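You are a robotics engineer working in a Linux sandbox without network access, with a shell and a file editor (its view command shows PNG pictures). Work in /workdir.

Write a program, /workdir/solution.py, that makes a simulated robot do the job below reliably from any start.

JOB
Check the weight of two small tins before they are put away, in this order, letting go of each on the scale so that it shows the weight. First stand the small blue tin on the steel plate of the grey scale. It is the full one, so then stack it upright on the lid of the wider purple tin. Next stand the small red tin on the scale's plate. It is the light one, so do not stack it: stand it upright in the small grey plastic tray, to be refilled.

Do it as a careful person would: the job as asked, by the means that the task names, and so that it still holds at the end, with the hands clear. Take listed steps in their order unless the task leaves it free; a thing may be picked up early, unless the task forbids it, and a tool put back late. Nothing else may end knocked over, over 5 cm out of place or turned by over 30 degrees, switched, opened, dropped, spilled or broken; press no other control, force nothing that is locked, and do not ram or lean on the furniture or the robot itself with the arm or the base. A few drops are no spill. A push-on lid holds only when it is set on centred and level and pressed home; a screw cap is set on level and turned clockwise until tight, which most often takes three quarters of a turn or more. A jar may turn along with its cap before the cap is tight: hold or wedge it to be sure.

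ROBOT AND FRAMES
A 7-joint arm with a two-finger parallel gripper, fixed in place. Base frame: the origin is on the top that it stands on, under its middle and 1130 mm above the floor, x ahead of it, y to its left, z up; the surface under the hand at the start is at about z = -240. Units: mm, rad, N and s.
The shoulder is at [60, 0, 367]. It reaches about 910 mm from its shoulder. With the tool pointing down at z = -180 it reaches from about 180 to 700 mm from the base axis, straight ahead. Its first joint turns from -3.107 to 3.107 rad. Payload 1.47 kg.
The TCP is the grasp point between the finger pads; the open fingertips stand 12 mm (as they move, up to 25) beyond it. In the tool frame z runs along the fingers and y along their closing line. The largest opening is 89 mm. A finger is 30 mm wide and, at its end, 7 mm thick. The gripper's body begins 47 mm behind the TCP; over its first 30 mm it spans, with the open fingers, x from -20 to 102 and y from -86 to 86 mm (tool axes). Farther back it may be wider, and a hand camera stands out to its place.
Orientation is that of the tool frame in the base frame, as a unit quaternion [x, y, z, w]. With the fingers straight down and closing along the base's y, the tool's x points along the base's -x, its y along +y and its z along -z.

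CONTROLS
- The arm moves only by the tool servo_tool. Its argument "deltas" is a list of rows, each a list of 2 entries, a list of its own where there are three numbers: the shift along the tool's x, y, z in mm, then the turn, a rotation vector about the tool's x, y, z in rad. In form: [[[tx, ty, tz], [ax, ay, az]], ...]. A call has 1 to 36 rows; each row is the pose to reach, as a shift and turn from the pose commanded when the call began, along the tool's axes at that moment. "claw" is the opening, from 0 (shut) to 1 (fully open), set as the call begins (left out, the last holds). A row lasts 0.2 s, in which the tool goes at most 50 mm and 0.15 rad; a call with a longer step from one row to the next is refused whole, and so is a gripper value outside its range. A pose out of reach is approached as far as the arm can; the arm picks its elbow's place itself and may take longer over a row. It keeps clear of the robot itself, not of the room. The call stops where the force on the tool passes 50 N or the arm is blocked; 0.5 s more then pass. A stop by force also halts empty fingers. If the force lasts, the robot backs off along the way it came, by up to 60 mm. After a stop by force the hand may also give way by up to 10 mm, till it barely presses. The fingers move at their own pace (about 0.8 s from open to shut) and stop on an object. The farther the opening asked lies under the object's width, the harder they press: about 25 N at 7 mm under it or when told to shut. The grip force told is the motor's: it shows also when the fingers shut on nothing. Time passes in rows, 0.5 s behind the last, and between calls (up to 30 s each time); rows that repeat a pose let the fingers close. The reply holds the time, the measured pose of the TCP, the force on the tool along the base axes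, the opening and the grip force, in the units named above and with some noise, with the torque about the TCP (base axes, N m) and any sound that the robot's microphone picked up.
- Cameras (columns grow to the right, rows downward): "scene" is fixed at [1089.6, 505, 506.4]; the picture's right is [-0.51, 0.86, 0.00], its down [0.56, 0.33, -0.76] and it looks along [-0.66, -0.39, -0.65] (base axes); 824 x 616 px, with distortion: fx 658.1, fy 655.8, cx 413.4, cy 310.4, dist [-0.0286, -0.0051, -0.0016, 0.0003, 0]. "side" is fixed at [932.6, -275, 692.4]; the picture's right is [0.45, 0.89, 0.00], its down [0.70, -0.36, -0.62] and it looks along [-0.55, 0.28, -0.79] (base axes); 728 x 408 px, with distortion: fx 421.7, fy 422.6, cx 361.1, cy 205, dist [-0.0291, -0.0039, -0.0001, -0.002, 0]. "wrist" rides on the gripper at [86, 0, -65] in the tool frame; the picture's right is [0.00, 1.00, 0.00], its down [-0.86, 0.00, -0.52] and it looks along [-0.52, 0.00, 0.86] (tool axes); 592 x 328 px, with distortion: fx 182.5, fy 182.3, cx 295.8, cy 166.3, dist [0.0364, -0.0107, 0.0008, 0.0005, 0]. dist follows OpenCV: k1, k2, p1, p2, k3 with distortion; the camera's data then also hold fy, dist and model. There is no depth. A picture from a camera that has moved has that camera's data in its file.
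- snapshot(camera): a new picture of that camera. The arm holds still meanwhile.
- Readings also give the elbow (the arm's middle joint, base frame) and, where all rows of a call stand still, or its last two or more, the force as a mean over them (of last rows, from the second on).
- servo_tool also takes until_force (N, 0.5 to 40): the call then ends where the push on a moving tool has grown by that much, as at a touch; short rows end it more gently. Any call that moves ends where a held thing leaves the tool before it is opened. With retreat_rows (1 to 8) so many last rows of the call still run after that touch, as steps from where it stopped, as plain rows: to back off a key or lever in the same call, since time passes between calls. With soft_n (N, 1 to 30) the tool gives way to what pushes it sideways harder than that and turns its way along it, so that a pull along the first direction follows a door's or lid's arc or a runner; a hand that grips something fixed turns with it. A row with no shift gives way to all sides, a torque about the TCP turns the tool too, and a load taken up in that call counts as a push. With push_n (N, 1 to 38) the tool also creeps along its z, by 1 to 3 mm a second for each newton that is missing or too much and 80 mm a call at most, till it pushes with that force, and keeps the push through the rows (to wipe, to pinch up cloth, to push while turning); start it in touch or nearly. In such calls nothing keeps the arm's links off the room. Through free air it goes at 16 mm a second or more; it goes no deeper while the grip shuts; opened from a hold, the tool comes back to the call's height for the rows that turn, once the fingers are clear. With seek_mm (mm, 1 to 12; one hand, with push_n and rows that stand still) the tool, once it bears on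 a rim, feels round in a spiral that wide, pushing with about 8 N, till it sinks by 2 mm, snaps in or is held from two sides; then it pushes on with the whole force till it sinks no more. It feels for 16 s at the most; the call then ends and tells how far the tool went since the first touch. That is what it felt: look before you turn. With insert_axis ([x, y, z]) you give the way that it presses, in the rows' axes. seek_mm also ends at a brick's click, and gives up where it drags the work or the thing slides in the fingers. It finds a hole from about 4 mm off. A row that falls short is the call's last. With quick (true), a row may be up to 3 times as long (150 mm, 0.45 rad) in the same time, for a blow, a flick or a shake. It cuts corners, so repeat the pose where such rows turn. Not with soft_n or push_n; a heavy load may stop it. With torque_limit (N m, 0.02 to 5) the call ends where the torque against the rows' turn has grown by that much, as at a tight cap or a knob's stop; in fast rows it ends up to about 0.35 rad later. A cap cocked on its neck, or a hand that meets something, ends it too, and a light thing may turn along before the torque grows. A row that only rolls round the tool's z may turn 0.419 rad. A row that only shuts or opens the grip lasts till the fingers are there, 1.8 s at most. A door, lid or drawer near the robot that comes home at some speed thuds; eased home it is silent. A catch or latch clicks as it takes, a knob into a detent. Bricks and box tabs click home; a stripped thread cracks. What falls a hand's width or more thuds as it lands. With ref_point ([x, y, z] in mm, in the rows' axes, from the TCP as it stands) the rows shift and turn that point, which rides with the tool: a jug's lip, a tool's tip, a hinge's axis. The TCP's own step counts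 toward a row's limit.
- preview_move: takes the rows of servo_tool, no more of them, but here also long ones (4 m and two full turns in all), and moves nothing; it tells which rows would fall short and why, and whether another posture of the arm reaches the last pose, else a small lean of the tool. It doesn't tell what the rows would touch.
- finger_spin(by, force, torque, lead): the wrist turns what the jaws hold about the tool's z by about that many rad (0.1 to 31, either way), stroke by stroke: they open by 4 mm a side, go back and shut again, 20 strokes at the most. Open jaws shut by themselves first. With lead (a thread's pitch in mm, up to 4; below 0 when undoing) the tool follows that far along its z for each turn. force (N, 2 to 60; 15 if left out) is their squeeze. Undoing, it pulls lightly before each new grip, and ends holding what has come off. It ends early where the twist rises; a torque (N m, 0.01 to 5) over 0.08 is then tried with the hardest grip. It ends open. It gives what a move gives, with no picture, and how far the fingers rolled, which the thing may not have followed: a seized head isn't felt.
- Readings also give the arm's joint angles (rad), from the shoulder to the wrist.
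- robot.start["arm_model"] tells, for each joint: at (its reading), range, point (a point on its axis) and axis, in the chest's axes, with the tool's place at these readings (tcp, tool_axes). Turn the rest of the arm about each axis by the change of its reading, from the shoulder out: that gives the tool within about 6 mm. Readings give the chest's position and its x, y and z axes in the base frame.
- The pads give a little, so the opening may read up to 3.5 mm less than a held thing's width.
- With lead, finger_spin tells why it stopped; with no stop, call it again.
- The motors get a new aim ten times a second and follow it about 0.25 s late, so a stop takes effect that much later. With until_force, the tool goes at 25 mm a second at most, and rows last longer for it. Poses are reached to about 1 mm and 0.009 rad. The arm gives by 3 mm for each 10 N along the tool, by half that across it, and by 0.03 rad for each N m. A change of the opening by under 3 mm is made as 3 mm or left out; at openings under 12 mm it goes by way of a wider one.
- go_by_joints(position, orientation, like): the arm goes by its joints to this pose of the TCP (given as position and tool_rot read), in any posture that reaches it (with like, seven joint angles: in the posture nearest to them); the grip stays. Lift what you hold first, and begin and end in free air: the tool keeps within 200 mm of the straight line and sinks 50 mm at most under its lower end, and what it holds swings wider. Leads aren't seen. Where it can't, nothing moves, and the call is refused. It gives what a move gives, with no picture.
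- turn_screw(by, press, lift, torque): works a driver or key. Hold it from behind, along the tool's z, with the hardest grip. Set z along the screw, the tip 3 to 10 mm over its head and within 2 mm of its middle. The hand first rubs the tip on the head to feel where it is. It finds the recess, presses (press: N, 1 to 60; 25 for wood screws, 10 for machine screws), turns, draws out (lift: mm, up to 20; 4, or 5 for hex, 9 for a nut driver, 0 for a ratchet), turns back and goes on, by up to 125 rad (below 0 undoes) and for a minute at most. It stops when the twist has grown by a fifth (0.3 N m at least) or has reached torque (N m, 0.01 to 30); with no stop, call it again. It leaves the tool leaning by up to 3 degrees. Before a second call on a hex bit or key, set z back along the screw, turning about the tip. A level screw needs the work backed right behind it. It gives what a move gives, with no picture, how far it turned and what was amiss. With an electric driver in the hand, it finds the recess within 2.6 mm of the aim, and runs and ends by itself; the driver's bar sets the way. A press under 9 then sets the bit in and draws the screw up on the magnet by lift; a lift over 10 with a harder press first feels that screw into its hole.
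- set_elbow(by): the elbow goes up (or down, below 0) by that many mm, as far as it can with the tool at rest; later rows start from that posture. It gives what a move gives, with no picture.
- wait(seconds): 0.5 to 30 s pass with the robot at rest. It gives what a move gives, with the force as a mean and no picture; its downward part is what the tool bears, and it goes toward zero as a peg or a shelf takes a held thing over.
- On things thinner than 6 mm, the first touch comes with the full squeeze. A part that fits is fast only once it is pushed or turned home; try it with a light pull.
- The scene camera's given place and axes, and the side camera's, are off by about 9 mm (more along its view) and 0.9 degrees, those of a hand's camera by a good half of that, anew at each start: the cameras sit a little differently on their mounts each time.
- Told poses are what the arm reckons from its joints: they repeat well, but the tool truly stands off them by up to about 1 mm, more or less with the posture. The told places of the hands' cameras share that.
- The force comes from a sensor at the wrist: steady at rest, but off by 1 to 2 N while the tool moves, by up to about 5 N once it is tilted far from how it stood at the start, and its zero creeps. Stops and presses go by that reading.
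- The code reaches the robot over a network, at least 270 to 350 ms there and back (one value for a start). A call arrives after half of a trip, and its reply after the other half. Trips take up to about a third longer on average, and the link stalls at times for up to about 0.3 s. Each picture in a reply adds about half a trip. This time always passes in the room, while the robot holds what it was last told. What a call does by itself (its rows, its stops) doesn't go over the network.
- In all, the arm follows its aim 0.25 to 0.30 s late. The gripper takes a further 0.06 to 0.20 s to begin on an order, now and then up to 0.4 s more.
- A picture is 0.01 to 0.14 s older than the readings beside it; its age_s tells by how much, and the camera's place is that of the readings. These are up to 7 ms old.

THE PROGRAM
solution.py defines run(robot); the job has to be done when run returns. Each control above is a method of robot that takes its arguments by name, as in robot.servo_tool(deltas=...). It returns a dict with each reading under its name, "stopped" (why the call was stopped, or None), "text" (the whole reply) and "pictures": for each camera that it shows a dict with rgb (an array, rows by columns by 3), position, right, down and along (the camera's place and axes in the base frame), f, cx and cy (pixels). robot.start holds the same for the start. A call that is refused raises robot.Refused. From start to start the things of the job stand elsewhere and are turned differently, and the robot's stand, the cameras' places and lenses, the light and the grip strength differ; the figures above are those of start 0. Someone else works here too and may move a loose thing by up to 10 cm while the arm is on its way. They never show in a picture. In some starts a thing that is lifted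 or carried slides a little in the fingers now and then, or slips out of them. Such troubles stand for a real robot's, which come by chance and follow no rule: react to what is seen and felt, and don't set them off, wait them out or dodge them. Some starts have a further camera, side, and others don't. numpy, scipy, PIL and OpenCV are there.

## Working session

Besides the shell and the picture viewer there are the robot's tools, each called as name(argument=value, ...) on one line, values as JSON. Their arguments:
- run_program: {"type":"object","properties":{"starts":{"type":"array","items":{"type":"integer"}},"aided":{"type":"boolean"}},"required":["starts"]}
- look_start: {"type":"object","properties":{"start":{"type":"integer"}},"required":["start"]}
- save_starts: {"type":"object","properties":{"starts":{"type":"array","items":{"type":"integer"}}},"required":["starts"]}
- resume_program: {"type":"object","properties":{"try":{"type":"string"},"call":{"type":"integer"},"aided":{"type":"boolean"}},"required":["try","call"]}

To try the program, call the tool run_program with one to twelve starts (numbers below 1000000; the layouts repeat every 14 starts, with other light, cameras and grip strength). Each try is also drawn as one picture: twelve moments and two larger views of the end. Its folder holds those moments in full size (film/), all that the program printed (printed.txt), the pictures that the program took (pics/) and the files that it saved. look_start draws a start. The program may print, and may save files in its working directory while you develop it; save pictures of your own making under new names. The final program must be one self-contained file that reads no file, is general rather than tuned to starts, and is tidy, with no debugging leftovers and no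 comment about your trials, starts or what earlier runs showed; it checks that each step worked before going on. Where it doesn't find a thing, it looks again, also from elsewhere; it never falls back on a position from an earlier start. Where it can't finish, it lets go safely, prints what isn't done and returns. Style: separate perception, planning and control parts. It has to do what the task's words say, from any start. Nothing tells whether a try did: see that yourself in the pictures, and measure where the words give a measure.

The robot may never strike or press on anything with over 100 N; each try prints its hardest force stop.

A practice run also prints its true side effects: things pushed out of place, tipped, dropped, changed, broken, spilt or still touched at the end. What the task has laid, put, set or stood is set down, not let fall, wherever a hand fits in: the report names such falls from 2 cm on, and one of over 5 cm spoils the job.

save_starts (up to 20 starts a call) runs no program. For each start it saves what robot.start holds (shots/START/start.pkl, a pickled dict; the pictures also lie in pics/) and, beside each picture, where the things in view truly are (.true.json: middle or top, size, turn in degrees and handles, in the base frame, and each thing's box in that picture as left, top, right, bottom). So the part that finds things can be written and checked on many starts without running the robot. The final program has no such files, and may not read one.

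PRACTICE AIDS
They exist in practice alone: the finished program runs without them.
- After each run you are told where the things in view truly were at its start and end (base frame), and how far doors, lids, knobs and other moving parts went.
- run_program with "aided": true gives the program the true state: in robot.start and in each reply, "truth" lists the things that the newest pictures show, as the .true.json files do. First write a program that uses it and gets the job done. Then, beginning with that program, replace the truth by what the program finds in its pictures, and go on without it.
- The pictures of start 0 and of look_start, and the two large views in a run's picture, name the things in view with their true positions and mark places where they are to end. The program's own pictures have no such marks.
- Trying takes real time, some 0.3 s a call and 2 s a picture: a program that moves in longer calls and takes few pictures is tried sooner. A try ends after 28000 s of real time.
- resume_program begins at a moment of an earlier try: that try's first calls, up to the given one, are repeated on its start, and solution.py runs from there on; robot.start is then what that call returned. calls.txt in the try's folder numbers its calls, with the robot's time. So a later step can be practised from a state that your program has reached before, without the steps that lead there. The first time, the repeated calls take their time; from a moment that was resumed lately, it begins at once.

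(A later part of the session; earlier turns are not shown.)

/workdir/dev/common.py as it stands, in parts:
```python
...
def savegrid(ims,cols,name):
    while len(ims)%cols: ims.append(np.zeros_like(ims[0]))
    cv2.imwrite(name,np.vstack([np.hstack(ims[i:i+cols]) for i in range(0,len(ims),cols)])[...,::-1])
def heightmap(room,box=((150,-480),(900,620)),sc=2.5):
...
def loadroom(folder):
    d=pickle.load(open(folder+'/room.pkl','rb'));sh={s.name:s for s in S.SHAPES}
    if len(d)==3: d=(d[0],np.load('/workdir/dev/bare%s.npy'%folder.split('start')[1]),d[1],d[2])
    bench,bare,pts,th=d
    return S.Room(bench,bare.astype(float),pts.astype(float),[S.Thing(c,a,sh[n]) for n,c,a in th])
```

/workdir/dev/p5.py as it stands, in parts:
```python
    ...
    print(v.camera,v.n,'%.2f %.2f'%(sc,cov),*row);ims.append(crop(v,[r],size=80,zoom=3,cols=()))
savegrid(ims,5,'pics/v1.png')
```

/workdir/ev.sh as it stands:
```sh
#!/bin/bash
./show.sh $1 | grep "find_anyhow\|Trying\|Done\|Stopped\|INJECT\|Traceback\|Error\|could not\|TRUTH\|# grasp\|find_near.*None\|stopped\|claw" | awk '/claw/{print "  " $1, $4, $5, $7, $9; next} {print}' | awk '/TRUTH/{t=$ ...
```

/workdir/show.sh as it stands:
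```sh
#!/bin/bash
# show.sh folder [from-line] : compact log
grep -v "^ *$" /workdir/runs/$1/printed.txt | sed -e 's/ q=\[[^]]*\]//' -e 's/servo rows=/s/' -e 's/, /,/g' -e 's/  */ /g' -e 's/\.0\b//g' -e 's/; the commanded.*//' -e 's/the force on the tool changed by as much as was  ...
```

```bash
cd /workdir && ./ev.sh 009_start3; echo ------; ./ev.sh 009_start4
```

```text
 TRUTH tray ((571,-218,-236),None) -20
 grasp [ 461.5 448.9 -204.7] turn 0 lean 0 scale
 grasp [ 461.5 448.5 -204.7] turn 0 lean 0 scale
 TRUTH blue ((491,414,-138),0) 3
 INJECT drop at [ 491. 413. -226.] gap 15
 TRUTH blue ((485,400,-210),0) 2
Trying again: a move was stopped: the held thing left the tool (injected).
 find_anyhow blue tin c=[ 485.5 398.9 -210.7] s=0.71
 grasp [ 485.5 398.9 -204.7] turn 0 lean 0 scale
 grasp [ 485.1 398.6 -204.7] turn 0 lean 0 scale
 56 s5 t=168.1 p=[485.4,397.6,-139.6] F=[0.1,0,-0.2] op=53.8/0.1 stopped in row 5: the held thing left the tool
 TRUTH blue ((488,400,-210),0) -3
Trying again: a move was stopped in row 5: the held thing left the tool
 find_anyhow blue tin c=[ 487.9 399.8 -210.7] s=0.71
 grasp [ 487.9 399.8 -204.7] turn 0 lean 0 scale
 grasp [ 487.6 399.7 -204.7] turn 0 lean 0 scale
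 TRUTH blue ((639,261,-138),0) -22
 79 s13 {'until_force': 4} t=215.4 p=[639.8,260.3,-159] F=[0,-0.1,-0.8] op=73.3/28.3 stopped in row 11: TOUCH
Done: the blue tin was stood on the scale.
 grasp [ 639.2 260.2 -158.7] turn 0 lean 0 purple tin
 grasp [ 639.2 260. -158.7] turn 0 lean 0 purple tin
 TRUTH blue ((466,162,-134),1) -24
 INJECT drop at [ 465. 163. -226.] gap 15
 TRUTH purple ((398,117,-215),0) -137
 TRUTH purple ((390,108,-215),0) -138
Trying again: a move was stopped: the held thing left the tool (injected).
 TRUTH blue ((464,155,-187),48) 0
 find_anyhow blue tin c=[ 464.3 154.3 -187.2] ax=[0.65 0.41 0.64] s=0.72
 grasp [ 464.3 154.3 -179.4] turn 11 lean 0 purple tin
 grasp [ 463.2 153.7 -179.4] turn 8 lean 0 purple tin
 112 s10 t=280.7 p=[380.6,116.2,-118.7] F=[1,-0.6,-1.9] op=73.3/27.9 stopped in row 9: the force on the tool passed its limit at 5
 TRUTH blue ((387,119,-123),13) 0
Trying again: a move was stopped in row 9: the force on the tool passed its limit at 50 N (the readings are from after the stop)
 TRUTH blue ((366,109,-82),4) -1
Trying again: the arm fell short of a pose.
 TRUTH blue ((365,108,-42),3) -1
 118 s14 t=292.9 p=[494.4,18.8,-109.2] F=[1.4,-0.8,-1.8] op=73.3/27.9 stopped in row 14: the force on the tool passed its limit at
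 TRUTH blue ((501,19,-113),5) -19
Trying again: a move was stopped in row 14: the force on the tool passed its limit at 50 N (the readings are from after the stop)
 120 s5 t=297.3 p=[494.8,19.9,-97.5] F=[1.3,-1,-1.8] op=73.3/28.5 stopped in row 5: the arm was blocked (hand on something outside
Trying again: a move was stopped in row 5: the arm was blocked (hand on something outside)
 122 s6 t=301 p=[495.5,18.4,-107.4] F=[0.7,-0.9,-1.6] op=73.3/28.6 stopped in row 6: the arm was blocked (hand on something outsid
 TRUTH blue ((502,18,-111),4) -18
Trying again: a move was stopped in row 6: the arm was blocked (hand on something outside)
 124 s5 t=304.6 p=[495.1,19.2,-108.6] F=[1.2,-0.9,-1.8] op=73.3/27.8 stopped in row 5: the arm was blocked
Trying again: a move was stopped in row 5: the arm was blocked
 126 s5 t=308.2 p=[495.7,19.5,-108.3] F=[1.3,-0.8,-1.6] op=73.3/27.5 stopped in row 5: the arm was blocked (hand on something outs
Trying again: a move was stopped in row 5: the arm was blocked (hand on something outside)
 128 s5 t=311.8 p=[495.3,19.2,-107.7] F=[1.5,-1,-1.9] op=73.3/27.4 stopped in row 5: the arm was blocked (hand on something outsid
Trying again: a move was stopped in row 5: the arm was blocked (hand on something outside)
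 130 s5 t=316.1 p=[495.7,19.8,-96.4] F=[1.1,-0.9,-1.8] op=73.3/27.3 stopped in row 5: the arm was blocked (hand on something outsi
 TRUTH blue ((502,20,-100),4) -18
Trying again: a move was stopped in row 5: the arm was blocked (hand on something outside)
 132 s6 t=320 p=[495.1,19.4,-108.8] F=[1.3,-0.9,-1.8] op=73.3/28.3 stopped in row 6: the arm was blocked
 TRUTH blue ((502,20,-112),5) -18
Trying again: a move was stopped in row 6: the arm was blocked
 134 s5 t=323.6 p=[495.5,19,-107.7] F=[1.1,-1,-1.8] op=73.3/27.7 stopped in row 5: the arm was blocked (hand on something outside)
 TRUTH blue ((502,19,-111),4) -18
Trying again: a move was stopped in row 5: the arm was blocked (hand on something outside)
 136 s5 t=327.2 p=[497.4,18.6,-106.1] F=[0.7,0,-1.9] op=73.3/28.1 stopped in row 5: the arm was blocked (hand on something outside
 TRUTH blue ((504,19,-109),4) -18
Trying again: a move was stopped in row 5: the arm was blocked (hand on something outside)
Stopped: 14 attempts did not stand the blue tin on the purple tin.
 137 s4 t=328.9 p=[492.8,21.1,-108] F=[1,-1,-1.9] op=73.3/27.7 stopped in row 4: the arm was blocked (hand on something outside)
 TRUTH blue ((500,21,-111),5) -18
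 138 s29 {'until_force': 4} t=330.5 p=[493.4,20.5,-107.4] F=[1.3,-0.7,-1.7] op=73.3/27.7 stopped in row 4: the arm was blocked (ha
 TRUTH blue ((500,21,-111),4) -18
------
 TRUTH tray ((690,-41,-236),None) 71
 grasp [ 411.8 502.1 -205.9] turn 0 lean 0 scale
 grasp [ 412.8 500.9 -205.9] turn 0 lean 0 scale
 TRUTH blue ((461,447,-139),0) -96
 INJECT drop at [ 458. 449. -227.] gap 15
 TRUTH blue ((471,458,-210),0) -97
Trying again: a move was stopped: the held thing left the tool (injected).
 find_anyhow blue tin c=[ 469.4 459.1 -211.9] s=0.75
 grasp [ 469.4 459.1 -205.9] turn 0 lean 0 scale
 grasp [ 469.5 457.9 -205.9] turn 0 lean 0 scale
 TRUTH blue ((649,239,-139),0) -123
 57 s13 {'until_force': 4} t=166.2 p=[649.7,240.9,-160.5] F=[0.2,0,-0.4] op=73.6/27.2 stopped in row 11: TOUCH
Done: the blue tin was stood on the scale.
 grasp [ 649.3 240.9 -159.9] turn 0 lean 0 purple tin
 grasp [ 649.4 241. -159.9] turn 0 lean 0 purple tin
 TRUTH blue ((447,146,-135),0) -125
 INJECT drop at [ 445. 146. -227.] gap -0
 TRUTH purple ((448,39,-215),0) -117
 TRUTH blue ((462,132,-210),0) -83
Trying again: a move was stopped: the held thing left the tool (injected).
 find_anyhow blue tin c=[ 461.2 132.5 -211.9] s=0.74
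 grasp [ 461.2 132.5 -205.9] turn 0 lean 0 purple tin
 grasp [ 460.7 132.4 -205.9] turn 0 lean 0 purple tin
 86 s16 {'until_force': 6} t=223.2 p=[459.4,132.5,-177.8] F=[0,0.2,1.5] op=88.8/0.6 stopped in row 11: TOUCH
Trying again: the hand did not get down round the blue tin.
 grasp [ 460.7 132.4 -205.9] turn -10 lean 28 purple tin
 grasp [ 461.7 132.4 -197.9] turn 0 lean 28 purple tin
 92 s15 {'until_force': 6} t=233.6 p=[463.2,133.6,-159.4] F=[0.3,-1.9,-0.6] op=88.8/0 stopped in row 8: the arm was blocked
Trying again: the hand did not get down round the blue tin.
 grasp [ 461.7 132.4 -197.9] turn 160 lean 0 purple tin
 find_near None
 find_anyhow blue tin c=[ 461.2 132.5 -211.9] s=0.74
 grasp [ 461.2 132.5 -197.9] turn 160 lean 0 purple tin
 114 s15 {'until_force': 6} t=290.9 p=[461.5,132.3,-178] F=[0.3,-0.2,0.2] op=88.8/0.5 stopped in row 12: TOUCH
Trying again: the hand did not get down round the blue tin.
 grasp [ 461.2 132.5 -205.9] turn -10 lean -16 purple tin
 grasp [ 460. 131.7 -205.9] turn -10 lean -16 purple tin
 121 s16 {'until_force': 6} t=309.6 p=[461.8,131.5,-176.1] F=[0.4,0.7,0.8] op=88.8/0.1 stopped in row 11: TOUCH
Trying again: the hand did not get down round the blue tin.
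 grasp [ 460. 131.7 -184.9] turn -20 lean 8 purple tin
 grasp [ 460.9 132.6 -184.9] turn -20 lean 8 purple tin
 126 s12 {'until_force': 6} t=319.2 p=[460.5,132.9,-176.3] F=[0.5,-0.3,0.4] op=88.8/0.1 stopped in row 11: TOUCH
Trying again: the hand did not get down round the blue tin.
 grasp [ 460.9 132.6 -197.9] turn 160 lean -16 purple tin
 grasp [ 402.2 128.2 -155.9] turn 0 lean 0 purple tin
 grasp [ 460.9 132.3 -197.9] turn 160 lean -16 purple tin
 grasp [ 404.6 131.2 -155.9] turn 0 lean 0 purple tin
Trying again: the blue tin is never where it was last seen.
 grasp [ 460.9 132.3 -197.9] turn 160 lean -16 purple tin
 grasp [ 405.2 130.9 -155.9] turn 0 lean 0 purple tin
 grasp [ 460.7 132.5 -197.9] turn 160 lean -16 purple tin
 grasp [ 404.9 131.7 -155.9] turn 0 lean 0 purple tin
Trying again: the blue tin is never where it was last seen.
 grasp [ 460.9 132.3 -197.9] turn 160 lean -16 purple tin
 grasp [ 401.7 133.9 -155.9] turn 0 lean 0 purple tin
 grasp [ 460.8 132.4 -197.9] turn 160 lean -16 purple tin
 grasp [ 404.8 131. -155.9] turn 0 lean 0 purple tin
Trying again: the blue tin is never where it was last seen.
 grasp [ 460.6 132.6 -197.9] turn 160 lean -16 purple tin
 grasp [ 405. 131.4 -155.9] turn 0 lean 0 purple tin
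 grasp [ 460.8 132.8 -197.9] turn 160 lean -16 purple tin
 grasp [ 404.6 131.6 -155.9] turn 0 lean 0 purple tin
Trying again: the blue tin is never where it was last seen.
 grasp [ 460.7 132.5 -197.9] turn 160 lean -16 purple tin
 grasp [ 405.2 132.4 -155.9] turn 0 lean 0 purple tin
 grasp [ 460.8 132.6 -197.9] turn 160 lean -16 purple tin
 grasp [ 405.9 130.4 -155.9] turn 0 lean 0 purple tin
Trying again: the blue tin is never where it was last seen.
 grasp [ 460.9 132.7 -197.9] turn 160 lean -16 purple tin
 grasp [ 405. 131.2 -155.9] turn 0 lean 0 purple tin
 grasp [ 460.8 132.3 -197.9] turn 160 lean -16 purple tin
 find_near None
 find_anyhow blue tin c=[ 461. 132.3 -211.9] s=0.74
 grasp [ 461. 132.3 -197.9] turn 160 lean -16 purple tin
 246 s15 {'until_force': 6} t=645.6 p=[460.7,131.4,-175.1] F=[0.4,-0.8,1] op=88.8/0.5 stopped in row 11: TOUCH
Trying again: the hand did not get down round the blue tin.
 grasp [ 461. 132.3 -197.9] turn 160 lean 15 purple tin
 grasp [ 468.7 133.4 -190.9] turn 160 lean 28 purple tin
 254 s13 {'until_force': 6} t=662.1 p=[469.9,133.4,-174.1] F=[0.5,0.7,0.8] op=88.8/0 stopped in row 11: TOUCH
Trying again: the hand did not get down round the blue tin.
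 grasp [ 460.7 133.7 -184.9] turn 0 lean -16 purple tin
 grasp [ 460.3 130.7 -184.9] turn 0 lean -16 purple tin
 262 s12 {'until_force': 6} t=681.3 p=[461.1,130.2,-178.3] F=[-0.1,0.4,0.8] op=88.8/0.1 stopped in row 12: TOUCH
Trying again: the hand did not get down round the blue tin.
Stopped: 14 attempts did not stand the blue tin on the purple tin.
```

```bash
cd /workdir && ./show.sh 009_start3 | sed -n '/INJECT drop at . 465/,$p' | head -75; grep -E "^ (10[5-9]|11[0-9]|12[0-2]) " runs/009_start3/printed.txt | cut -c1-150
```

```text
 # INJECT drop at [ 465. 163. -226.] gap 15
 91 s1 {'claw': 1} t=238 p=[464.9,162.3,-128.7] F=[0.4,0.2,0.2] op=88.9/0.1 
 TRUTH blue ((469,154,-180),51) -24
 TRUTH purple ((398,117,-215),0) -137
 92 s1 {'claw': 0.598876404494382} t=240.1 p=[464.8,162.7,-128.7] F=[-0.3,-0.9,1] op=53/0.6 stopped in row 1: the held thing left the tool
 TRUTH blue ((463,157,-186),50) -6
 TRUTH purple ((390,108,-215),0) -138
Trying again: a move was stopped: the held thing left the tool (injected).
 93 s1 {'claw': 1} t=241.6 p=[464.9,162.7,-128.8] F=[-0.1,0.1,0.3] op=88.9/0.1 
 TRUTH blue ((464,155,-187),48) 0
 94 s4 t=243.3 p=[464.1,162.2,-58.7] F=[0.3,-0.1,0] op=88.9/0.2 
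 95 wait rows=0 t=246.2 p=[464.6,162.4,-58.8] F=[0.2,0.1,0.2] op=88.9/0.1 
 # path 0.0s z=-30 vias=0
 96 s5 t=248.2 p=[412.9,141.7,-29.7] F=[0.3,-0.5,0] op=88.9/0.1 
 97 snap wrist
 # path 0.0s z=-30 vias=0
 98 s5 t=250.6 p=[502.1,128,-29.6] F=[0.6,-0.3,0.4] op=88.9/0 
 99 snap wrist
 # path 0.0s z=-30 vias=0
 100 s4 t=252.9 p=[532.5,190.1,-30.5] F=[0.6,-0.2,-0.1] op=88.9/0.1 
 101 snap wrist
 # path 0.0s z=-30 vias=0
 102 s4 t=255.2 p=[463.1,221.3,-30.1] F=[0.8,-0.4,0] op=88.9/0.2 
 103 snap wrist
 104 snap scene
 105 snap side
 # find_anyhow 8.9s blue tin c=[ 464.3 154.3 -187.2] ax=[0.65 0.41 0.64] hd=-25 s=0.72
 # grasp 0.0s [ 464.3 154.3 -179.4] turn 11 lean 0 purple tin
 # path 0.0s z=-30 vias=0
 106 s6 t=268.1 p=[466.4,154.4,-94.8] F=[0.5,0.1,0.5] op=88.9/0 
 107 snap wrist
 # find_near 0.4s blue tin c=[ 463.2 153.7 -187.2] ax=[0.67 0.37 0.64] hd=-28 s=0.73
 # grasp 0.0s [ 463.2 153.7 -179.4] turn 8 lean 0 purple tin
 108 s21 {'until_force': 6} t=274.3 p=[461.3,154.2,-179.8] F=[0.3,0.1,0.4] op=88.9/0.1 
 109 s1 {'claw': 0.6067415730337079} t=275.8 p=[460.9,154.2,-179.8] F=[0.3,0.2,0.5] op=73.3/28 
 110 snap wrist
 111 s4 t=278.1 p=[460.8,154.4,-121] F=[0.5,0.1,-2.1] op=73.3/28 
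 # release 0.0s [ 396.2 117.5 -156.3] turn 0 lean 49
 # path 0.0s z=-121 vias=0
 112 s10 t=280.7 p=[380.6,116.2,-118.7] F=[1,-0.6,-1.9] op=73.3/27.9 stopped in row 9: the force on the tool passed its limit at 50 N (the readings are from after the sto
 TRUTH blue ((387,119,-123),13) 0
Trying again: a move was stopped in row 9: the force on the tool passed its limit at 50 N (the readings are from after the stop)
 113 s3 t=282.2 p=[380.2,116.3,-78.8] F=[0.9,-0.5,-2.3] op=73.3/27.7 
 # release 0.0s [ 396.2 117.5 -156.3] turn 0 lean 49
 # path 0.0s z=-79 vias=0
 114 s7 t=284.6 p=[359.8,106.4,-79.4] F=[1,-0.6,-2.1] op=73.3/27.4 
 TRUTH blue ((366,109,-82),4) -1
Trying again: the arm fell short of a pose.
 115 s3 t=286.1 p=[360.6,105.8,-39] F=[1.1,-0.8,-1.9] op=73.3/28.5 
 # release 0.0s [ 396.2 117.5 -156.3] turn 0 lean 49
 # path 0.0s z=-39 vias=0
 116 s6 t=287.5 p=[358.5,106,-39.2] F=[1.4,-0.6,-1.6] op=73.3/28 
 TRUTH blue ((365,108,-42),3) -1
Trying again: the arm fell short of a pose.
 117 s3 t=289 p=[358.4,105.3,1.6] F=[1.1,-0.7,-1.9] op=73.3/27.8 
 # release 0.1s [ 493.5 19.7 -202.3] turn -0 lean 43
 # path 0.0s z=2 vias=0
 118 s14 t=292.9 p=[494.4,18.8,-109.2] F=[1.4,-0.8,-1.8] op=73.3/27.9 stopped in row 14: the force on the tool passed its limit at 50 N (the readings are from after the s
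 TRUTH blue ((501,19,-113),5) -19
Trying again: a move was stopped in row 14: the force on the tool passed its limit at 50 N (the readings are from after the stop)
 119 s3 t=294.4 p=[494,18.9,-69.7] F=[1.1,-1,-1.7] op=73.3/28 
 # release 0.1s [ 493.5 19.7 -202.3] turn -0 lean 43
 # path 0.0s z=-70 vias=0
 120 s5 t=297.3 p=[494.8,19.9,-97.5] F=[1.3,-1,-1.8] op=73.3/28.5 stopped in row 5: the arm was blocked (hand on something outside)
Trying again: a move was stopped in row 5: the arm was blocked (hand on something outside)
 121 s3 t=298.9 p=[494.9,19.7,-57.3] F=[1.3,-0.5,-1.7] op=73.3/27.6 
 # release 0.1s [ 493.5 19.7 -202.3] turn -0 lean 43
 # path 0.0s z=-57 vias=0
 122 s6 t=301 p=[495.5,18.4,-107.4] F=[0.7,-0.9,-1.6] op=73.3/28.6 stopped in row 6: the arm was blocked (hand on something outside)
 TRUTH blue ((502,18,-111),4) -18
Trying again: a move was stopped in row 6: the arm was blocked (hand on something outside)
 123 s3 t=302.6 p=[495.4,18.5,-66.9] F=[1.1,-0.8,-1.8] op=73.3/27.9 
 # release 0.1s [ 493.5 19.7 -202.3] turn -0 lean 43
 # path 0.0s z=-67 vias=0
 124 s5 t=304.6 p=[495.1,19.2,-108.6] F=[1.2,-0.9,-1.8] op=73.3/27.8 stopped in row 5: the arm was blocked
 105 snap side
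 106 servo rows=6  t=268.1 p=[466.4, 154.4, -94.8] F=[0.5, 0.1, 0.5] op=88.9/0.0 q=[ 0.23  0.97  0.04  2.12 -0.58  0.06  0.27] 
 107 snap wrist
 108 servo rows=21 {'until_force': 6} t=274.3 p=[461.3, 154.2, -179.8] F=[0.3, 0.1, 0.4] op=88.9/0.1 q=[ 0.29  1.24 -0.01  1.92 -0.53 -0.03  0.31] 
 109 servo rows=1 {'claw': 0.6067415730337079} t=275.8 p=[460.9, 154.2, -179.8] F=[0.3, 0.2, 0.5] op=73.3/28.0 q=[ 0.29  1.24 -0.01  1.92 -0.53 -0.03 
 110 snap wrist
 111 servo rows=4  t=278.1 p=[460.8, 154.4, -121.0] F=[0.5, 0.1, -2.1] op=73.3/28.0 q=[ 0.27  1.05  0.01  2.08 -0.54  0.02  0.3 ] 
 112 servo rows=10  t=280.7 p=[380.6, 116.2, -118.7] F=[1.0, -0.6, -1.9] op=73.3/27.9 q=[ 0.67  1.48 -0.22  2.39 -0.04 -1.31  0.35] stopped in row 9: 
 113 servo rows=3  t=282.2 p=[380.2, 116.3, -78.8] F=[0.9, -0.5, -2.3] op=73.3/27.7 q=[ 0.68  1.35 -0.24  2.52 -0.05 -1.32  0.34] 
 114 servo rows=7  t=284.6 p=[359.8, 106.4, -79.4] F=[1.0, -0.6, -2.1] op=73.3/27.4 q=[ 1.2   1.71 -0.41  2.49  0.22 -1.53  0.95] 
 115 servo rows=3  t=286.1 p=[360.6, 105.8, -39.0] F=[1.1, -0.8, -1.9] op=73.3/28.5 q=[ 1.28  1.64 -0.49  2.62  0.17 -1.55  1.03] 
 116 servo rows=6  t=287.5 p=[358.5, 106.0, -39.2] F=[1.4, -0.6, -1.6] op=73.3/28.0 q=[ 1.28  1.64 -0.48  2.63  0.19 -1.55  1.03] 
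 117 servo rows=3  t=289.0 p=[358.4, 105.3, 1.6] F=[1.1, -0.7, -1.9] op=73.3/27.8 q=[ 1.36  1.58 -0.58  2.75  0.11 -1.58  1.11] 
 118 servo rows=14  t=292.9 p=[494.4, 18.8, -109.2] F=[1.4, -0.8, -1.8] op=73.3/27.9 q=[ 0.99  1.8  -0.7   2.2   0.03 -1.22  1.23] stopped in row 14: 
 119 servo rows=3  t=294.4 p=[494.0, 18.9, -69.7] F=[1.1, -1.0, -1.7] op=73.3/28.0 q=[ 1.01  1.71 -0.76  2.31 -0.05 -1.25  1.25] 
 120 servo rows=5  t=297.3 p=[494.8, 19.9, -97.5] F=[1.3, -1.0, -1.8] op=73.3/28.5 q=[ 0.99  1.76 -0.71  2.23  0.   -1.22  1.22] stopped in row 5: the
 121 servo rows=3  t=298.9 p=[494.9, 19.7, -57.3] F=[1.3, -0.5, -1.7] op=73.3/27.6 q=[ 1.01  1.67 -0.77  2.35 -0.08 -1.26  1.23] 
 122 servo rows=6  t=301.0 p=[495.5, 18.4, -107.4] F=[0.7, -0.9, -1.6] op=73.3/28.6 q=[ 0.98  1.79 -0.7   2.2   0.04 -1.22  1.2 ] stopped in row 6: th
```

View /workdir/runs/009_start3/film.png

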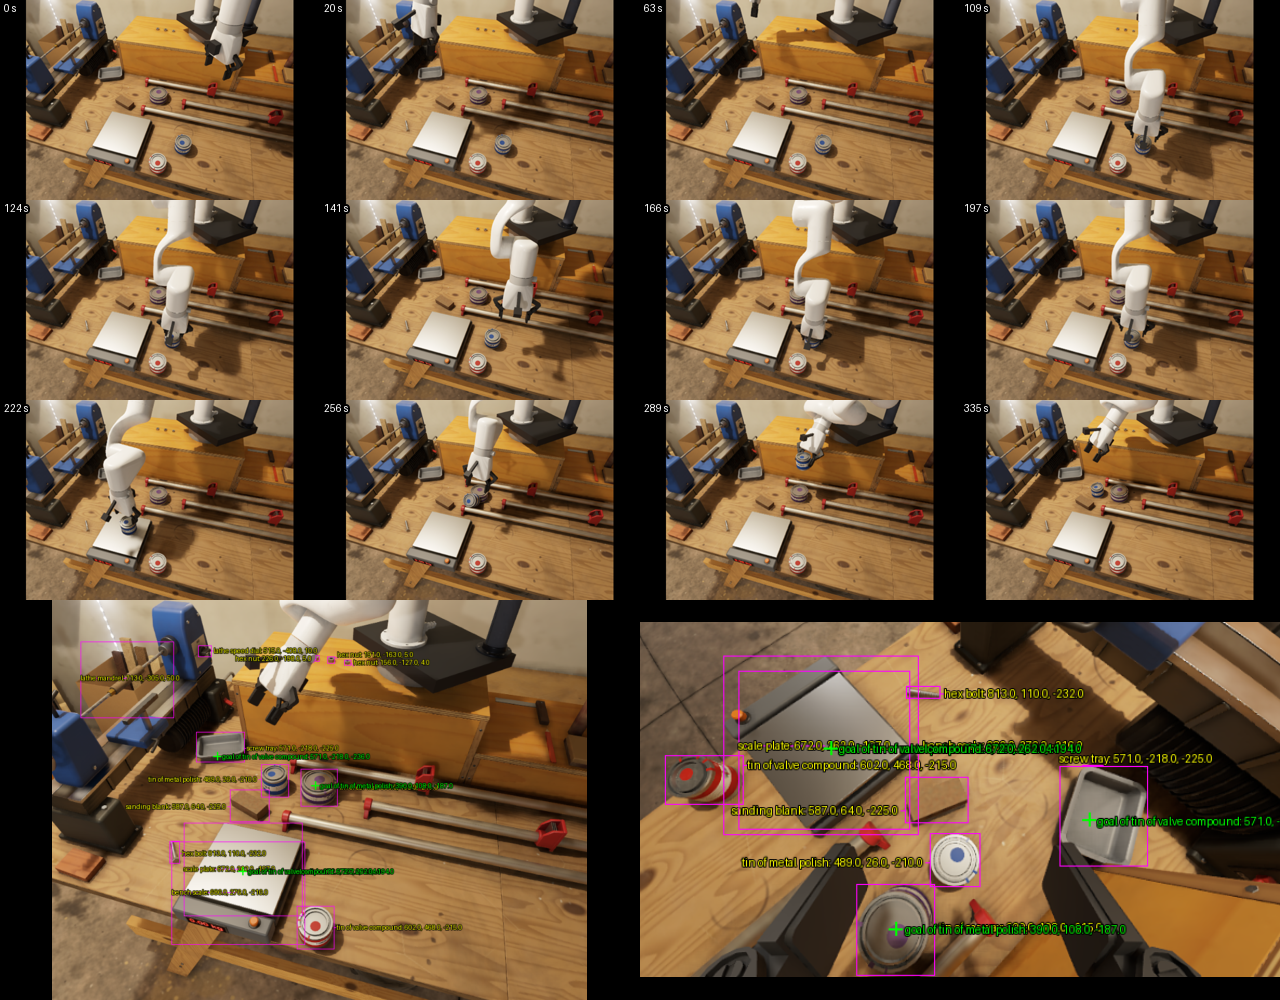

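```bash
cd /workdir && cat > dev/hm.py <<'E'
from common import *
ims=[]
for f in sys.argv[1:]:
    room=loadroom('runs/'+f);im=heightmap(room,((-100,-560),(900,740)),2.5).copy();cv2.putText(im,f,(5,15),0,.5,(255,255,255),1)
    for r in (300,500,700): cv2.circle(im,(int(740/2.5),int((900-60)/2.5)),int(r/2.5),(90,90,90),1)
    ims.append(im)
savegrid(ims,2,'pics/v1.png')
E
cd dev && cp hm.py /tmp/ && cd .. && python dev/hm.py 009_start3 009_start12 009_start2 009_start4
```

```text
(no output)
```

View /workdir/pics/v1.png

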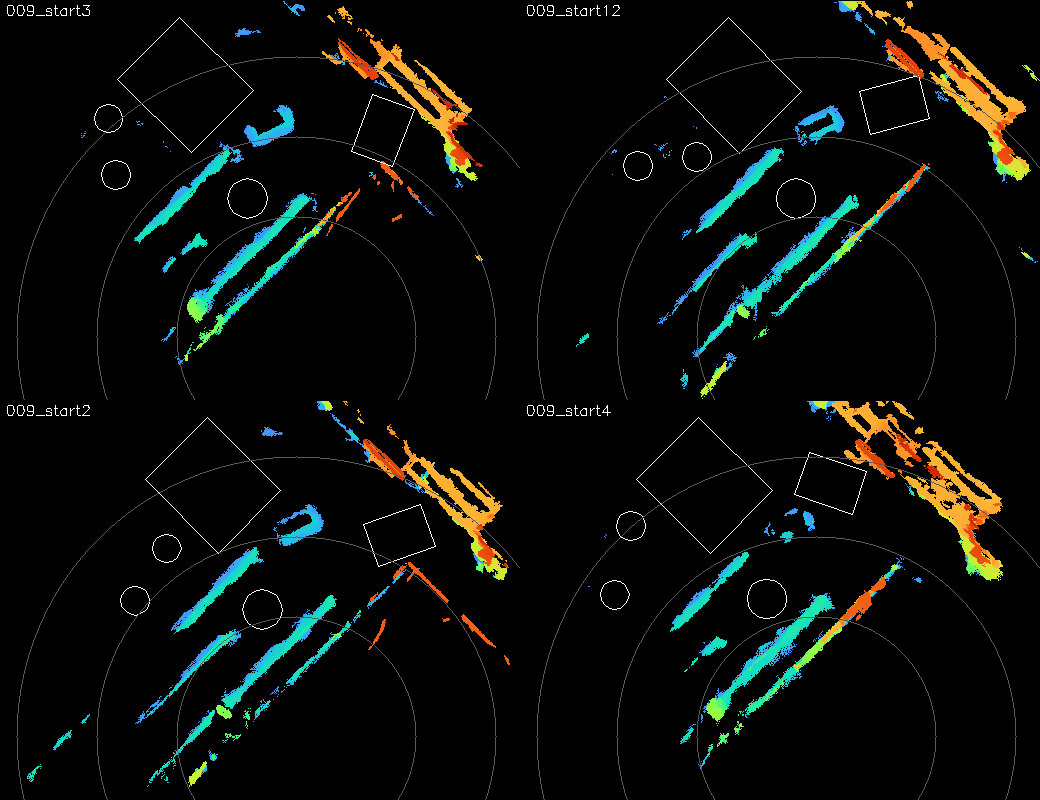

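```bash
cd /workdir && ./ev.sh 009_start10; echo ------; ./ev.sh 009_start1; echo -----;  ./show.sh 009_start4 | sed -n '/Done: the blue tin was stood on the scale/,$p' | head -32
```

```text
 TRUTH tray ((529,-177,-236),None) -60
 grasp [ 463.3 511.1 -206. ] turn 0 lean 15 scale
 grasp [ 462.9 510.7 -206. ] turn 0 lean 15 scale
 TRUTH blue ((564,340,-139),0) -135
 INJECT drop at [ 565. 340. -227.] gap 15
 TRUTH blue ((554,346,-210),0) -136
Trying again: a move was stopped: the held thing left the tool (injected).
 find_anyhow blue tin c=[ 554.4 345.3 -212. ] s=0.74
 grasp [ 554.4 345.3 -206. ] turn 0 lean 0 scale
 TRUTH blue ((492,293,-210),0) -139
 grasp [ 490.5 290.5 -206. ] turn 0 lean 0 scale
 grasp [ 491.6 292. -206. ] turn 0 lean 0 scale
 TRUTH blue ((654,190,-139),0) -155
 61 s13 {'until_force': 4} t=179.7 p=[654.8,189.8,-161.2] F=[-0.8,0.8,-0.7] op=73.6/26.6 stopped in row 12: TOUCH
Done: the blue tin was stood on the scale.
 grasp [ 654.6 189. -160. ] turn 0 lean 0 purple tin
 grasp [ 654.6 188.8 -160. ] turn 0 lean 0 purple tin
 TRUTH blue ((491,102,-134),0) -162
 INJECT drop at [ 490. 101. -227.] gap 0
 TRUTH purple ((413,37,-215),0) 42
 TRUTH purple ((407,31,-215),0) 43
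Trying again: a move was stopped: the held thing left the tool (injected).
 find_anyhow blue tin c=[ 462.6 100.2 -183.8] ax=[ 0.49 0.37 -0.79] s=0.80
 grasp [ 462.6 100.2 -177. ] turn 23 lean 0 bench
 grasp [ 463.1 99.1 -177. ] turn 22 lean 0 bench
 TRUTH blue ((467,258,-140),86) -109
 95 s24 {'until_force': 4} t=256.9 p=[466.1,257,-196.9] F=[-0.7,-0.3,-2.3] op=72.8/26.7 stopped in row 16: TOUCH
 TRUTH blue ((469,259,-202),89) -69
 TRUTH blue ((471,255,-203),90) 121
 grasp [ 472.1 261.3 -199.2] turn 0 lean -26 bench
 find_near None
 find_anyhow blue tin c=[ 468.8 251.6 -204.4] ax=[-0.85 -0.52 -0. ] s=0.80
 grasp [ 464.2 248.8 -199.1] turn -0 lean 46 bench
 TRUTH blue ((471,261,-141),13) -154
 116 s24 {'until_force': 4} t=307.1 p=[473.2,261.1,-198.2] F=[-0.5,0.8,-2.1] op=73.3/26.9 stopped in row 17: TOUCH
 TRUTH blue ((472,261,-208),0) -151
 grasp [ 470. 260. -205.9] turn 0 lean 0 purple tin
 grasp [ 471.7 260.4 -205.9] turn 0 lean 0 purple tin
 TRUTH blue ((407,28,-135),0) -178
 130 s13 {'until_force': 4} t=333.6 p=[406.4,29.6,-156.4] F=[-1.2,0.8,-2] op=72.3/27.2 stopped in row 11: TOUCH
 TRUTH blue ((407,30,-160),0) -177
Done: the blue tin was stood on the purple tin.
 grasp [ 358.5 420.9 -216. ] turn 0 lean 0 scale
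 grasp [ 357.7 419. -216. ] turn 0 lean 0 scale
 TRUTH red ((398,389,-144),0) 124
 INJECT drop at [ 397. 389. -227.] gap 15
 TRUTH red ((402,397,-215),0) 130
Trying again: a move was stopped: the held thing left the tool (injected).
 find_anyhow red tin c=[ 401.8 396. -217. ] s=0.75
 grasp [ 401.8 396. -216. ] turn 0 lean 0 scale
 grasp [ 401.5 395.6 -216. ] turn 0 lean 0 scale
 TRUTH red ((654,189,-144),0) 99
 165 s13 {'until_force': 4} t=406.6 p=[653.4,191,-169.8] F=[-1.1,1,-0.6] op=72.8/27.2 stopped in row 11: TOUCH
 TRUTH red ((654,191,-169),0) 99
Done: the red tin was stood on the scale.
 grasp [ 653.6 190.3 -162. ] turn 30 lean 0 tray
 grasp [ 654.3 189.7 -162. ] turn 30 lean 0 tray
 TRUTH red ((600,30,-145),0) 82
 INJECT drop at [ 599. 29. -227.] gap 4
 TRUTH red ((640,6,-203),90) 121
 TRUTH red ((653,-16,-203),90) 121
Trying again: a move was stopped: the held thing left the tool (injected).
 find_anyhow red tin c=[ 654.9 -15.2 -203.9] ax=[ 0.86 0.51 -0.01] s=0.80
 grasp [ 654.9 -15.2 -203.9] turn 32 lean 0 bench
 grasp [ 653.9 -16.2 -203.9] turn 32 lean 0 bench
 TRUTH red ((679,-40,-139),91) 85
 199 s24 {'until_force': 4} t=483.5 p=[679.2,-39.8,-203.4] F=[-1,0.7,-2] op=72/26.5 stopped in row 16: TOUCH
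 TRUTH red ((679,-40,-203),90) 86
 TRUTH red ((680,-38,-203),90) 86
 grasp [ 679.3 -40. -203.2] turn -0 lean 16 bench
 grasp [ 678.2 -38.9 -203.2] turn -4 lean 16 bench
 TRUTH red ((681,-40,-132),106) 59
 210 s24 {'until_force': 4} t=507.8 p=[679.6,-40.7,-197.3] F=[-1,1.1,-2.4] op=72.3/26.9 stopped in row 16: TOUCH
 TRUTH red ((663,-38,-203),90) 86
 grasp [ 680. -40. -197.6] turn -0 lean 0 bench
 find_near None
 find_anyhow red tin c=[ 663.4 -38.5 -204.6] ax=[-1. 0.05 -0.05] s=0.80
 grasp [ 653.1 -38. -194.6] turn 1 lean 46 bench
 grasp [ 662.1 -37.4 -200.7] turn 0 lean 32 bench
 TRUTH red ((680,-40,-134),153) -131
 233 s24 {'until_force': 4} t=563.6 p=[678.5,-41.4,-199.4] F=[-0.9,0.7,-2.6] op=72.8/27.1 stopped in row 17: TOUCH
 TRUTH red ((680,-41,-201),154) -131
 TRUTH red ((669,-41,-215),180) -137
 grasp [ 680. -40. -200.8] turn 20 lean 0 tray
 find_near None
 find_anyhow None
 find_anyhow red tin c=[ 417.6 15.7 -221.7] ax=[ 0.07 -0.12 -0.99] s=0.61
 grasp TROUBLE no clear grip of the red tin was found
Trying again: no clear grip of the red tin was found.
 grasp TROUBLE no clear grip of the red tin was found
Trying again: no clear grip of the red tin was found.
 grasp TROUBLE no clear grip of the red tin was found
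Trying again: no clear grip of the red tin was found.
 grasp TROUBLE no clear grip of the red tin was found
Trying again: no clear grip of the red tin was found.
 grasp TROUBLE no clear grip of the red tin was found
Trying again: no clear grip of the red tin was found.
 grasp TROUBLE no clear grip of the red tin was found
Trying again: no clear grip of the red tin was found.
 grasp TROUBLE no clear grip of the red tin was found
Trying again: no clear grip of the red tin was found.
 grasp TROUBLE no clear grip of the red tin was found
Trying again: no clear grip of the red tin was found.
 grasp TROUBLE no clear grip of the red tin was found
Trying again: no clear grip of the red tin was found.
 grasp TROUBLE no clear grip of the red tin was found
Trying again: no clear grip of the red tin was found.
Stopped: 14 attempts did not stand the red tin on the tray.
------
 TRUTH tray ((600,-250,-236),None) 76
 grasp [ 436.6 467.7 -203.2] turn 0 lean 0 scale
 grasp [ 437.8 466.8 -203.2] turn 0 lean 0 scale
 TRUTH blue ((560,310,-139),0) -165
 INJECT drop at [ 559. 309. -224.] gap 14
 TRUTH red ((484,351,-215),0) -155
Trying again: a move was stopped: the held thing left the tool (injected).
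 find_anyhow blue tin c=[ 545.1 310.8 -209.2] s=0.73
 grasp [ 545.1 310.8 -203.2] turn -30 lean 0 scale
 grasp [ 545.3 311.2 -203.2] turn -30 lean 0 scale
 TRUTH blue ((652,190,-138),0) 178
 57 s13 {'until_force': 4} t=166.6 p=[650.8,190.2,-157.9] F=[-0.1,0.5,-1] op=74/24.9 stopped in row 11: TOUCH
Done: the blue tin was stood on the scale.
 grasp [ 651.9 189.9 -157.2] turn 0 lean 0 purple tin
 grasp [ 652. 190. -157.2] turn 0 lean 0 purple tin
 TRUTH blue ((547,128,-134),0) 172
 INJECT drop at [ 546. 127. -224.] gap 15
 TRUTH blue ((551,129,-179),46) 160
 TRUTH blue ((550,129,-179),45) 161
Trying again: a move was stopped: the held thing left the tool (injected).
 find_anyhow blue tin c=[ 547.4 129.3 -178.6] ax=[-0.51 -0.56 0.66] s=0.75
 grasp [ 546.4 128.1 -173. ] turn 33 lean 16 purple tin
 grasp [ 546.5 128.3 -173. ] turn 31 lean 16 purple tin
 TRUTH blue ((427,30,-134),3) 129
 93 s13 {'until_force': 4} t=238.2 p=[431.2,31,-153.2] F=[-0.1,0.7,-1.9] op=72.7/24.1 stopped in row 11: TOUCH
 TRUTH blue ((428,31,-160),0) 130
Done: the blue tin was stood on the purple tin.
 grasp [ 483.6 349.9 -213.2] turn 0 lean 0 scale
 grasp [ 482.9 350.3 -213.2] turn 0 lean 0 scale
 TRUTH red ((535,302,-144),0) -161
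 INJECT drop at [ 533. 302. -224.] gap 15
 TRUTH red ((531,299,-215),0) -162
Trying again: a move was stopped: the held thing left the tool (injected).
 find_anyhow red tin c=[ 528.8 298.4 -214.2] s=0.74
 grasp [ 528.8 298.4 -213.2] turn -20 lean 0 scale
 grasp [ 529. 298.4 -213.2] turn -20 lean 0 scale
 TRUTH red ((653,189,-144),1) -176
 128 s13 {'until_force': 4} t=310.4 p=[652.3,189.8,-167] F=[0.5,0.1,-0.2] op=73.6/23.7 stopped in row 11: TOUCH
 TRUTH red ((653,190,-169),0) -176
Done: the red tin was stood on the scale.
 grasp [ 651.8 189.9 -146.2] turn -70 lean 0 tray
 grasp [ 651.6 190. -146.2] turn -70 lean 0 tray
 TRUTH red ((604,-200,-145),0) 146
 INJECT drop at [ 604. -200. -224.] gap 11
 TRUTH tray ((596,-250,-236),None) 76
Trying again: a move was stopped: the held thing left the tool (injected).
 find_anyhow red tin c=[ 601.3 -255.9 -198.2] ax=[-0.04 -1. 0.01] s=0.80
 grasp [ 601.3 -255.9 -188.2] turn 113 lean 0 bench
 grasp [ 603.1 -257. -188.2] turn 113 lean 0 bench
 TRUTH red ((618,-99,-139),90) -121
 166 s24 {'until_force': 4} t=402.7 p=[620.6,-99.4,-192.6] F=[0,0.4,-1.3] op=72.7/24.3 stopped in row 16: TOUCH
 TRUTH red ((621,-94,-203),90) -121
 grasp [ 620. -100. -203.1] turn -20 lean 0 bench
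 grasp [ 620. -94.1 -203.1] turn -20 lean 0 bench
 TRUTH red ((620,-100,-139),90) -112
 178 s24 {'until_force': 4} t=435.7 p=[619.3,-99.7,-203.2] F=[-0.3,0.5,-1.2] op=74/23.5 stopped in row 17: TOUCH
 grasp [ 620. -100. -203.] turn -10 lean 0 bench
 grasp [ 620.4 -102.9 -203. ] turn -6 lean 0 bench
 TRUTH red ((620,-101,-137),90) -113
 189 s24 {'until_force': 4} t=460.3 p=[619.8,-99.6,-202.8] F=[-0.1,0.4,-1.3] op=74.9/24.4 stopped in row 17: TOUCH
 TRUTH red ((619,-99,-203),90) -112
 grasp [ 620. -100. -202.8] turn -10 lean 0 bench
 grasp [ 619.3 -97.2 -200.1] turn -9 lean -16 bench
 TRUTH red ((622,-101,-137),25) -160
 200 s24 {'until_force': 4} t=488 p=[616.4,-105.5,-195.6] F=[-0.2,0.4,-1.8] op=74/23.7 stopped in row 20: the arm was blocked (han
 TRUTH red ((621,-107,-197),12) -156
 TRUTH red ((616,-107,-215),0) -152
 grasp [ 620. -100. -192.2] turn 60 lean 0 tray
 grasp [ 614.6 -106.9 -192.2] turn 60 lean 0 tray
 TRUTH red ((599,-250,-150),0) -166
 213 s21 {'until_force': 4} t=518.4 p=[594.8,-249.2,-188.1] F=[0,0.5,-1.2] op=73.3/23.5 stopped in row 18: TOUCH
 TRUTH red ((596,-249,-210),0) -166
Done: the red tin was stood on the tray.
 find_near None
 find_anyhow None
 find_anyhow None
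Stopped: the purple tin is nowhere to be seen.
-----
Done: the blue tin was stood on the scale.
 # grasp 0.2s [ 649.3 240.9 -159.9] turn 0 lean 0 purple tin
 # path 0.0s z=-91 vias=0
 62 s3 t=175.4 p=[649.3,241.5,-91.2] F=[0.2,-0.4,-0.1] op=88.8/0 
 63 snap wrist
 # find_near 0.4s blue tin c=[ 649.4 241. -165.9] ax=[0. 0. 1.] hd=-1 s=0.79
 # grasp 0.2s [ 649.4 241. -159.9] turn 0 lean 0 purple tin
 64 s16 {'until_force': 6} t=180.7 p=[649.5,240.9,-159.2] F=[0,-0.2,0] op=88.8/0 
 65 s1 {'claw': 0.6067415730337079} t=182.2 p=[649.3,240.8,-159.2] F=[-0.1,-0.4,0.3] op=73.6/28.1 
 66 snap wrist
 67 s2 t=184 p=[648.5,240.4,-134.8] F=[0.3,-0.2,-2.1] op=73.6/28.2 
 # release 0.0s [ 400.7 121.2 -155.3] turn 0 lean 0
 # path 0.0s z=-130 vias=0
 68 s10 t=186.9 p=[445.9,146.5,-129.6] F=[0.3,-0.2,-1.9] op=73.6/28.5 
 TRUTH blue ((447,146,-135),0) -125
 # INJECT drop at [ 445. 146. -227.] gap -0
 69 s1 {'claw': 1} t=188.4 p=[445.4,146.1,-129.3] F=[0.1,-0.1,-0.1] op=88.8/0.1 
 TRUTH blue ((462,132,-210),1) -82
 TRUTH purple ((448,39,-215),0) -117
 70 s1 {'claw': 0.6022471910112359} t=189.9 p=[445.4,146.1,-129.4] F=[0.2,-0.1,-0.2] op=54.1/0 
 TRUTH blue ((462,132,-210),0) -83
Trying again: a move was stopped: the held thing left the tool (injected).
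 71 s1 {'claw': 1} t=191.4 p=[445.2,145.9,-129.4] F=[0.2,-0.3,-0.1] op=88.8/0 
 72 s4 t=193 p=[445,145.6,-59.9] F=[0.3,-0.4,-0.1] op=88.8/0 
 73 wait rows=0 t=196 p=[445.3,145.8,-59.9] F=[0.5,-0.2,0] op=88.8/0 
 # path 0.0s z=-30 vias=0
 74 s5 t=198 p=[415.6,134.4,-29.7] F=[0.4,-1.5,-0.5] op=88.8/0.1 
 75 snap wrist
 # path 0.0s z=-30 vias=0
 76 s5 t=200.4 p=[504.4,119.1,-30.5] F=[0.4,-1.3,-0.3] op=88.8/0 
 77 snap wrist
 # path 0.0s z=-30 vias=0
```

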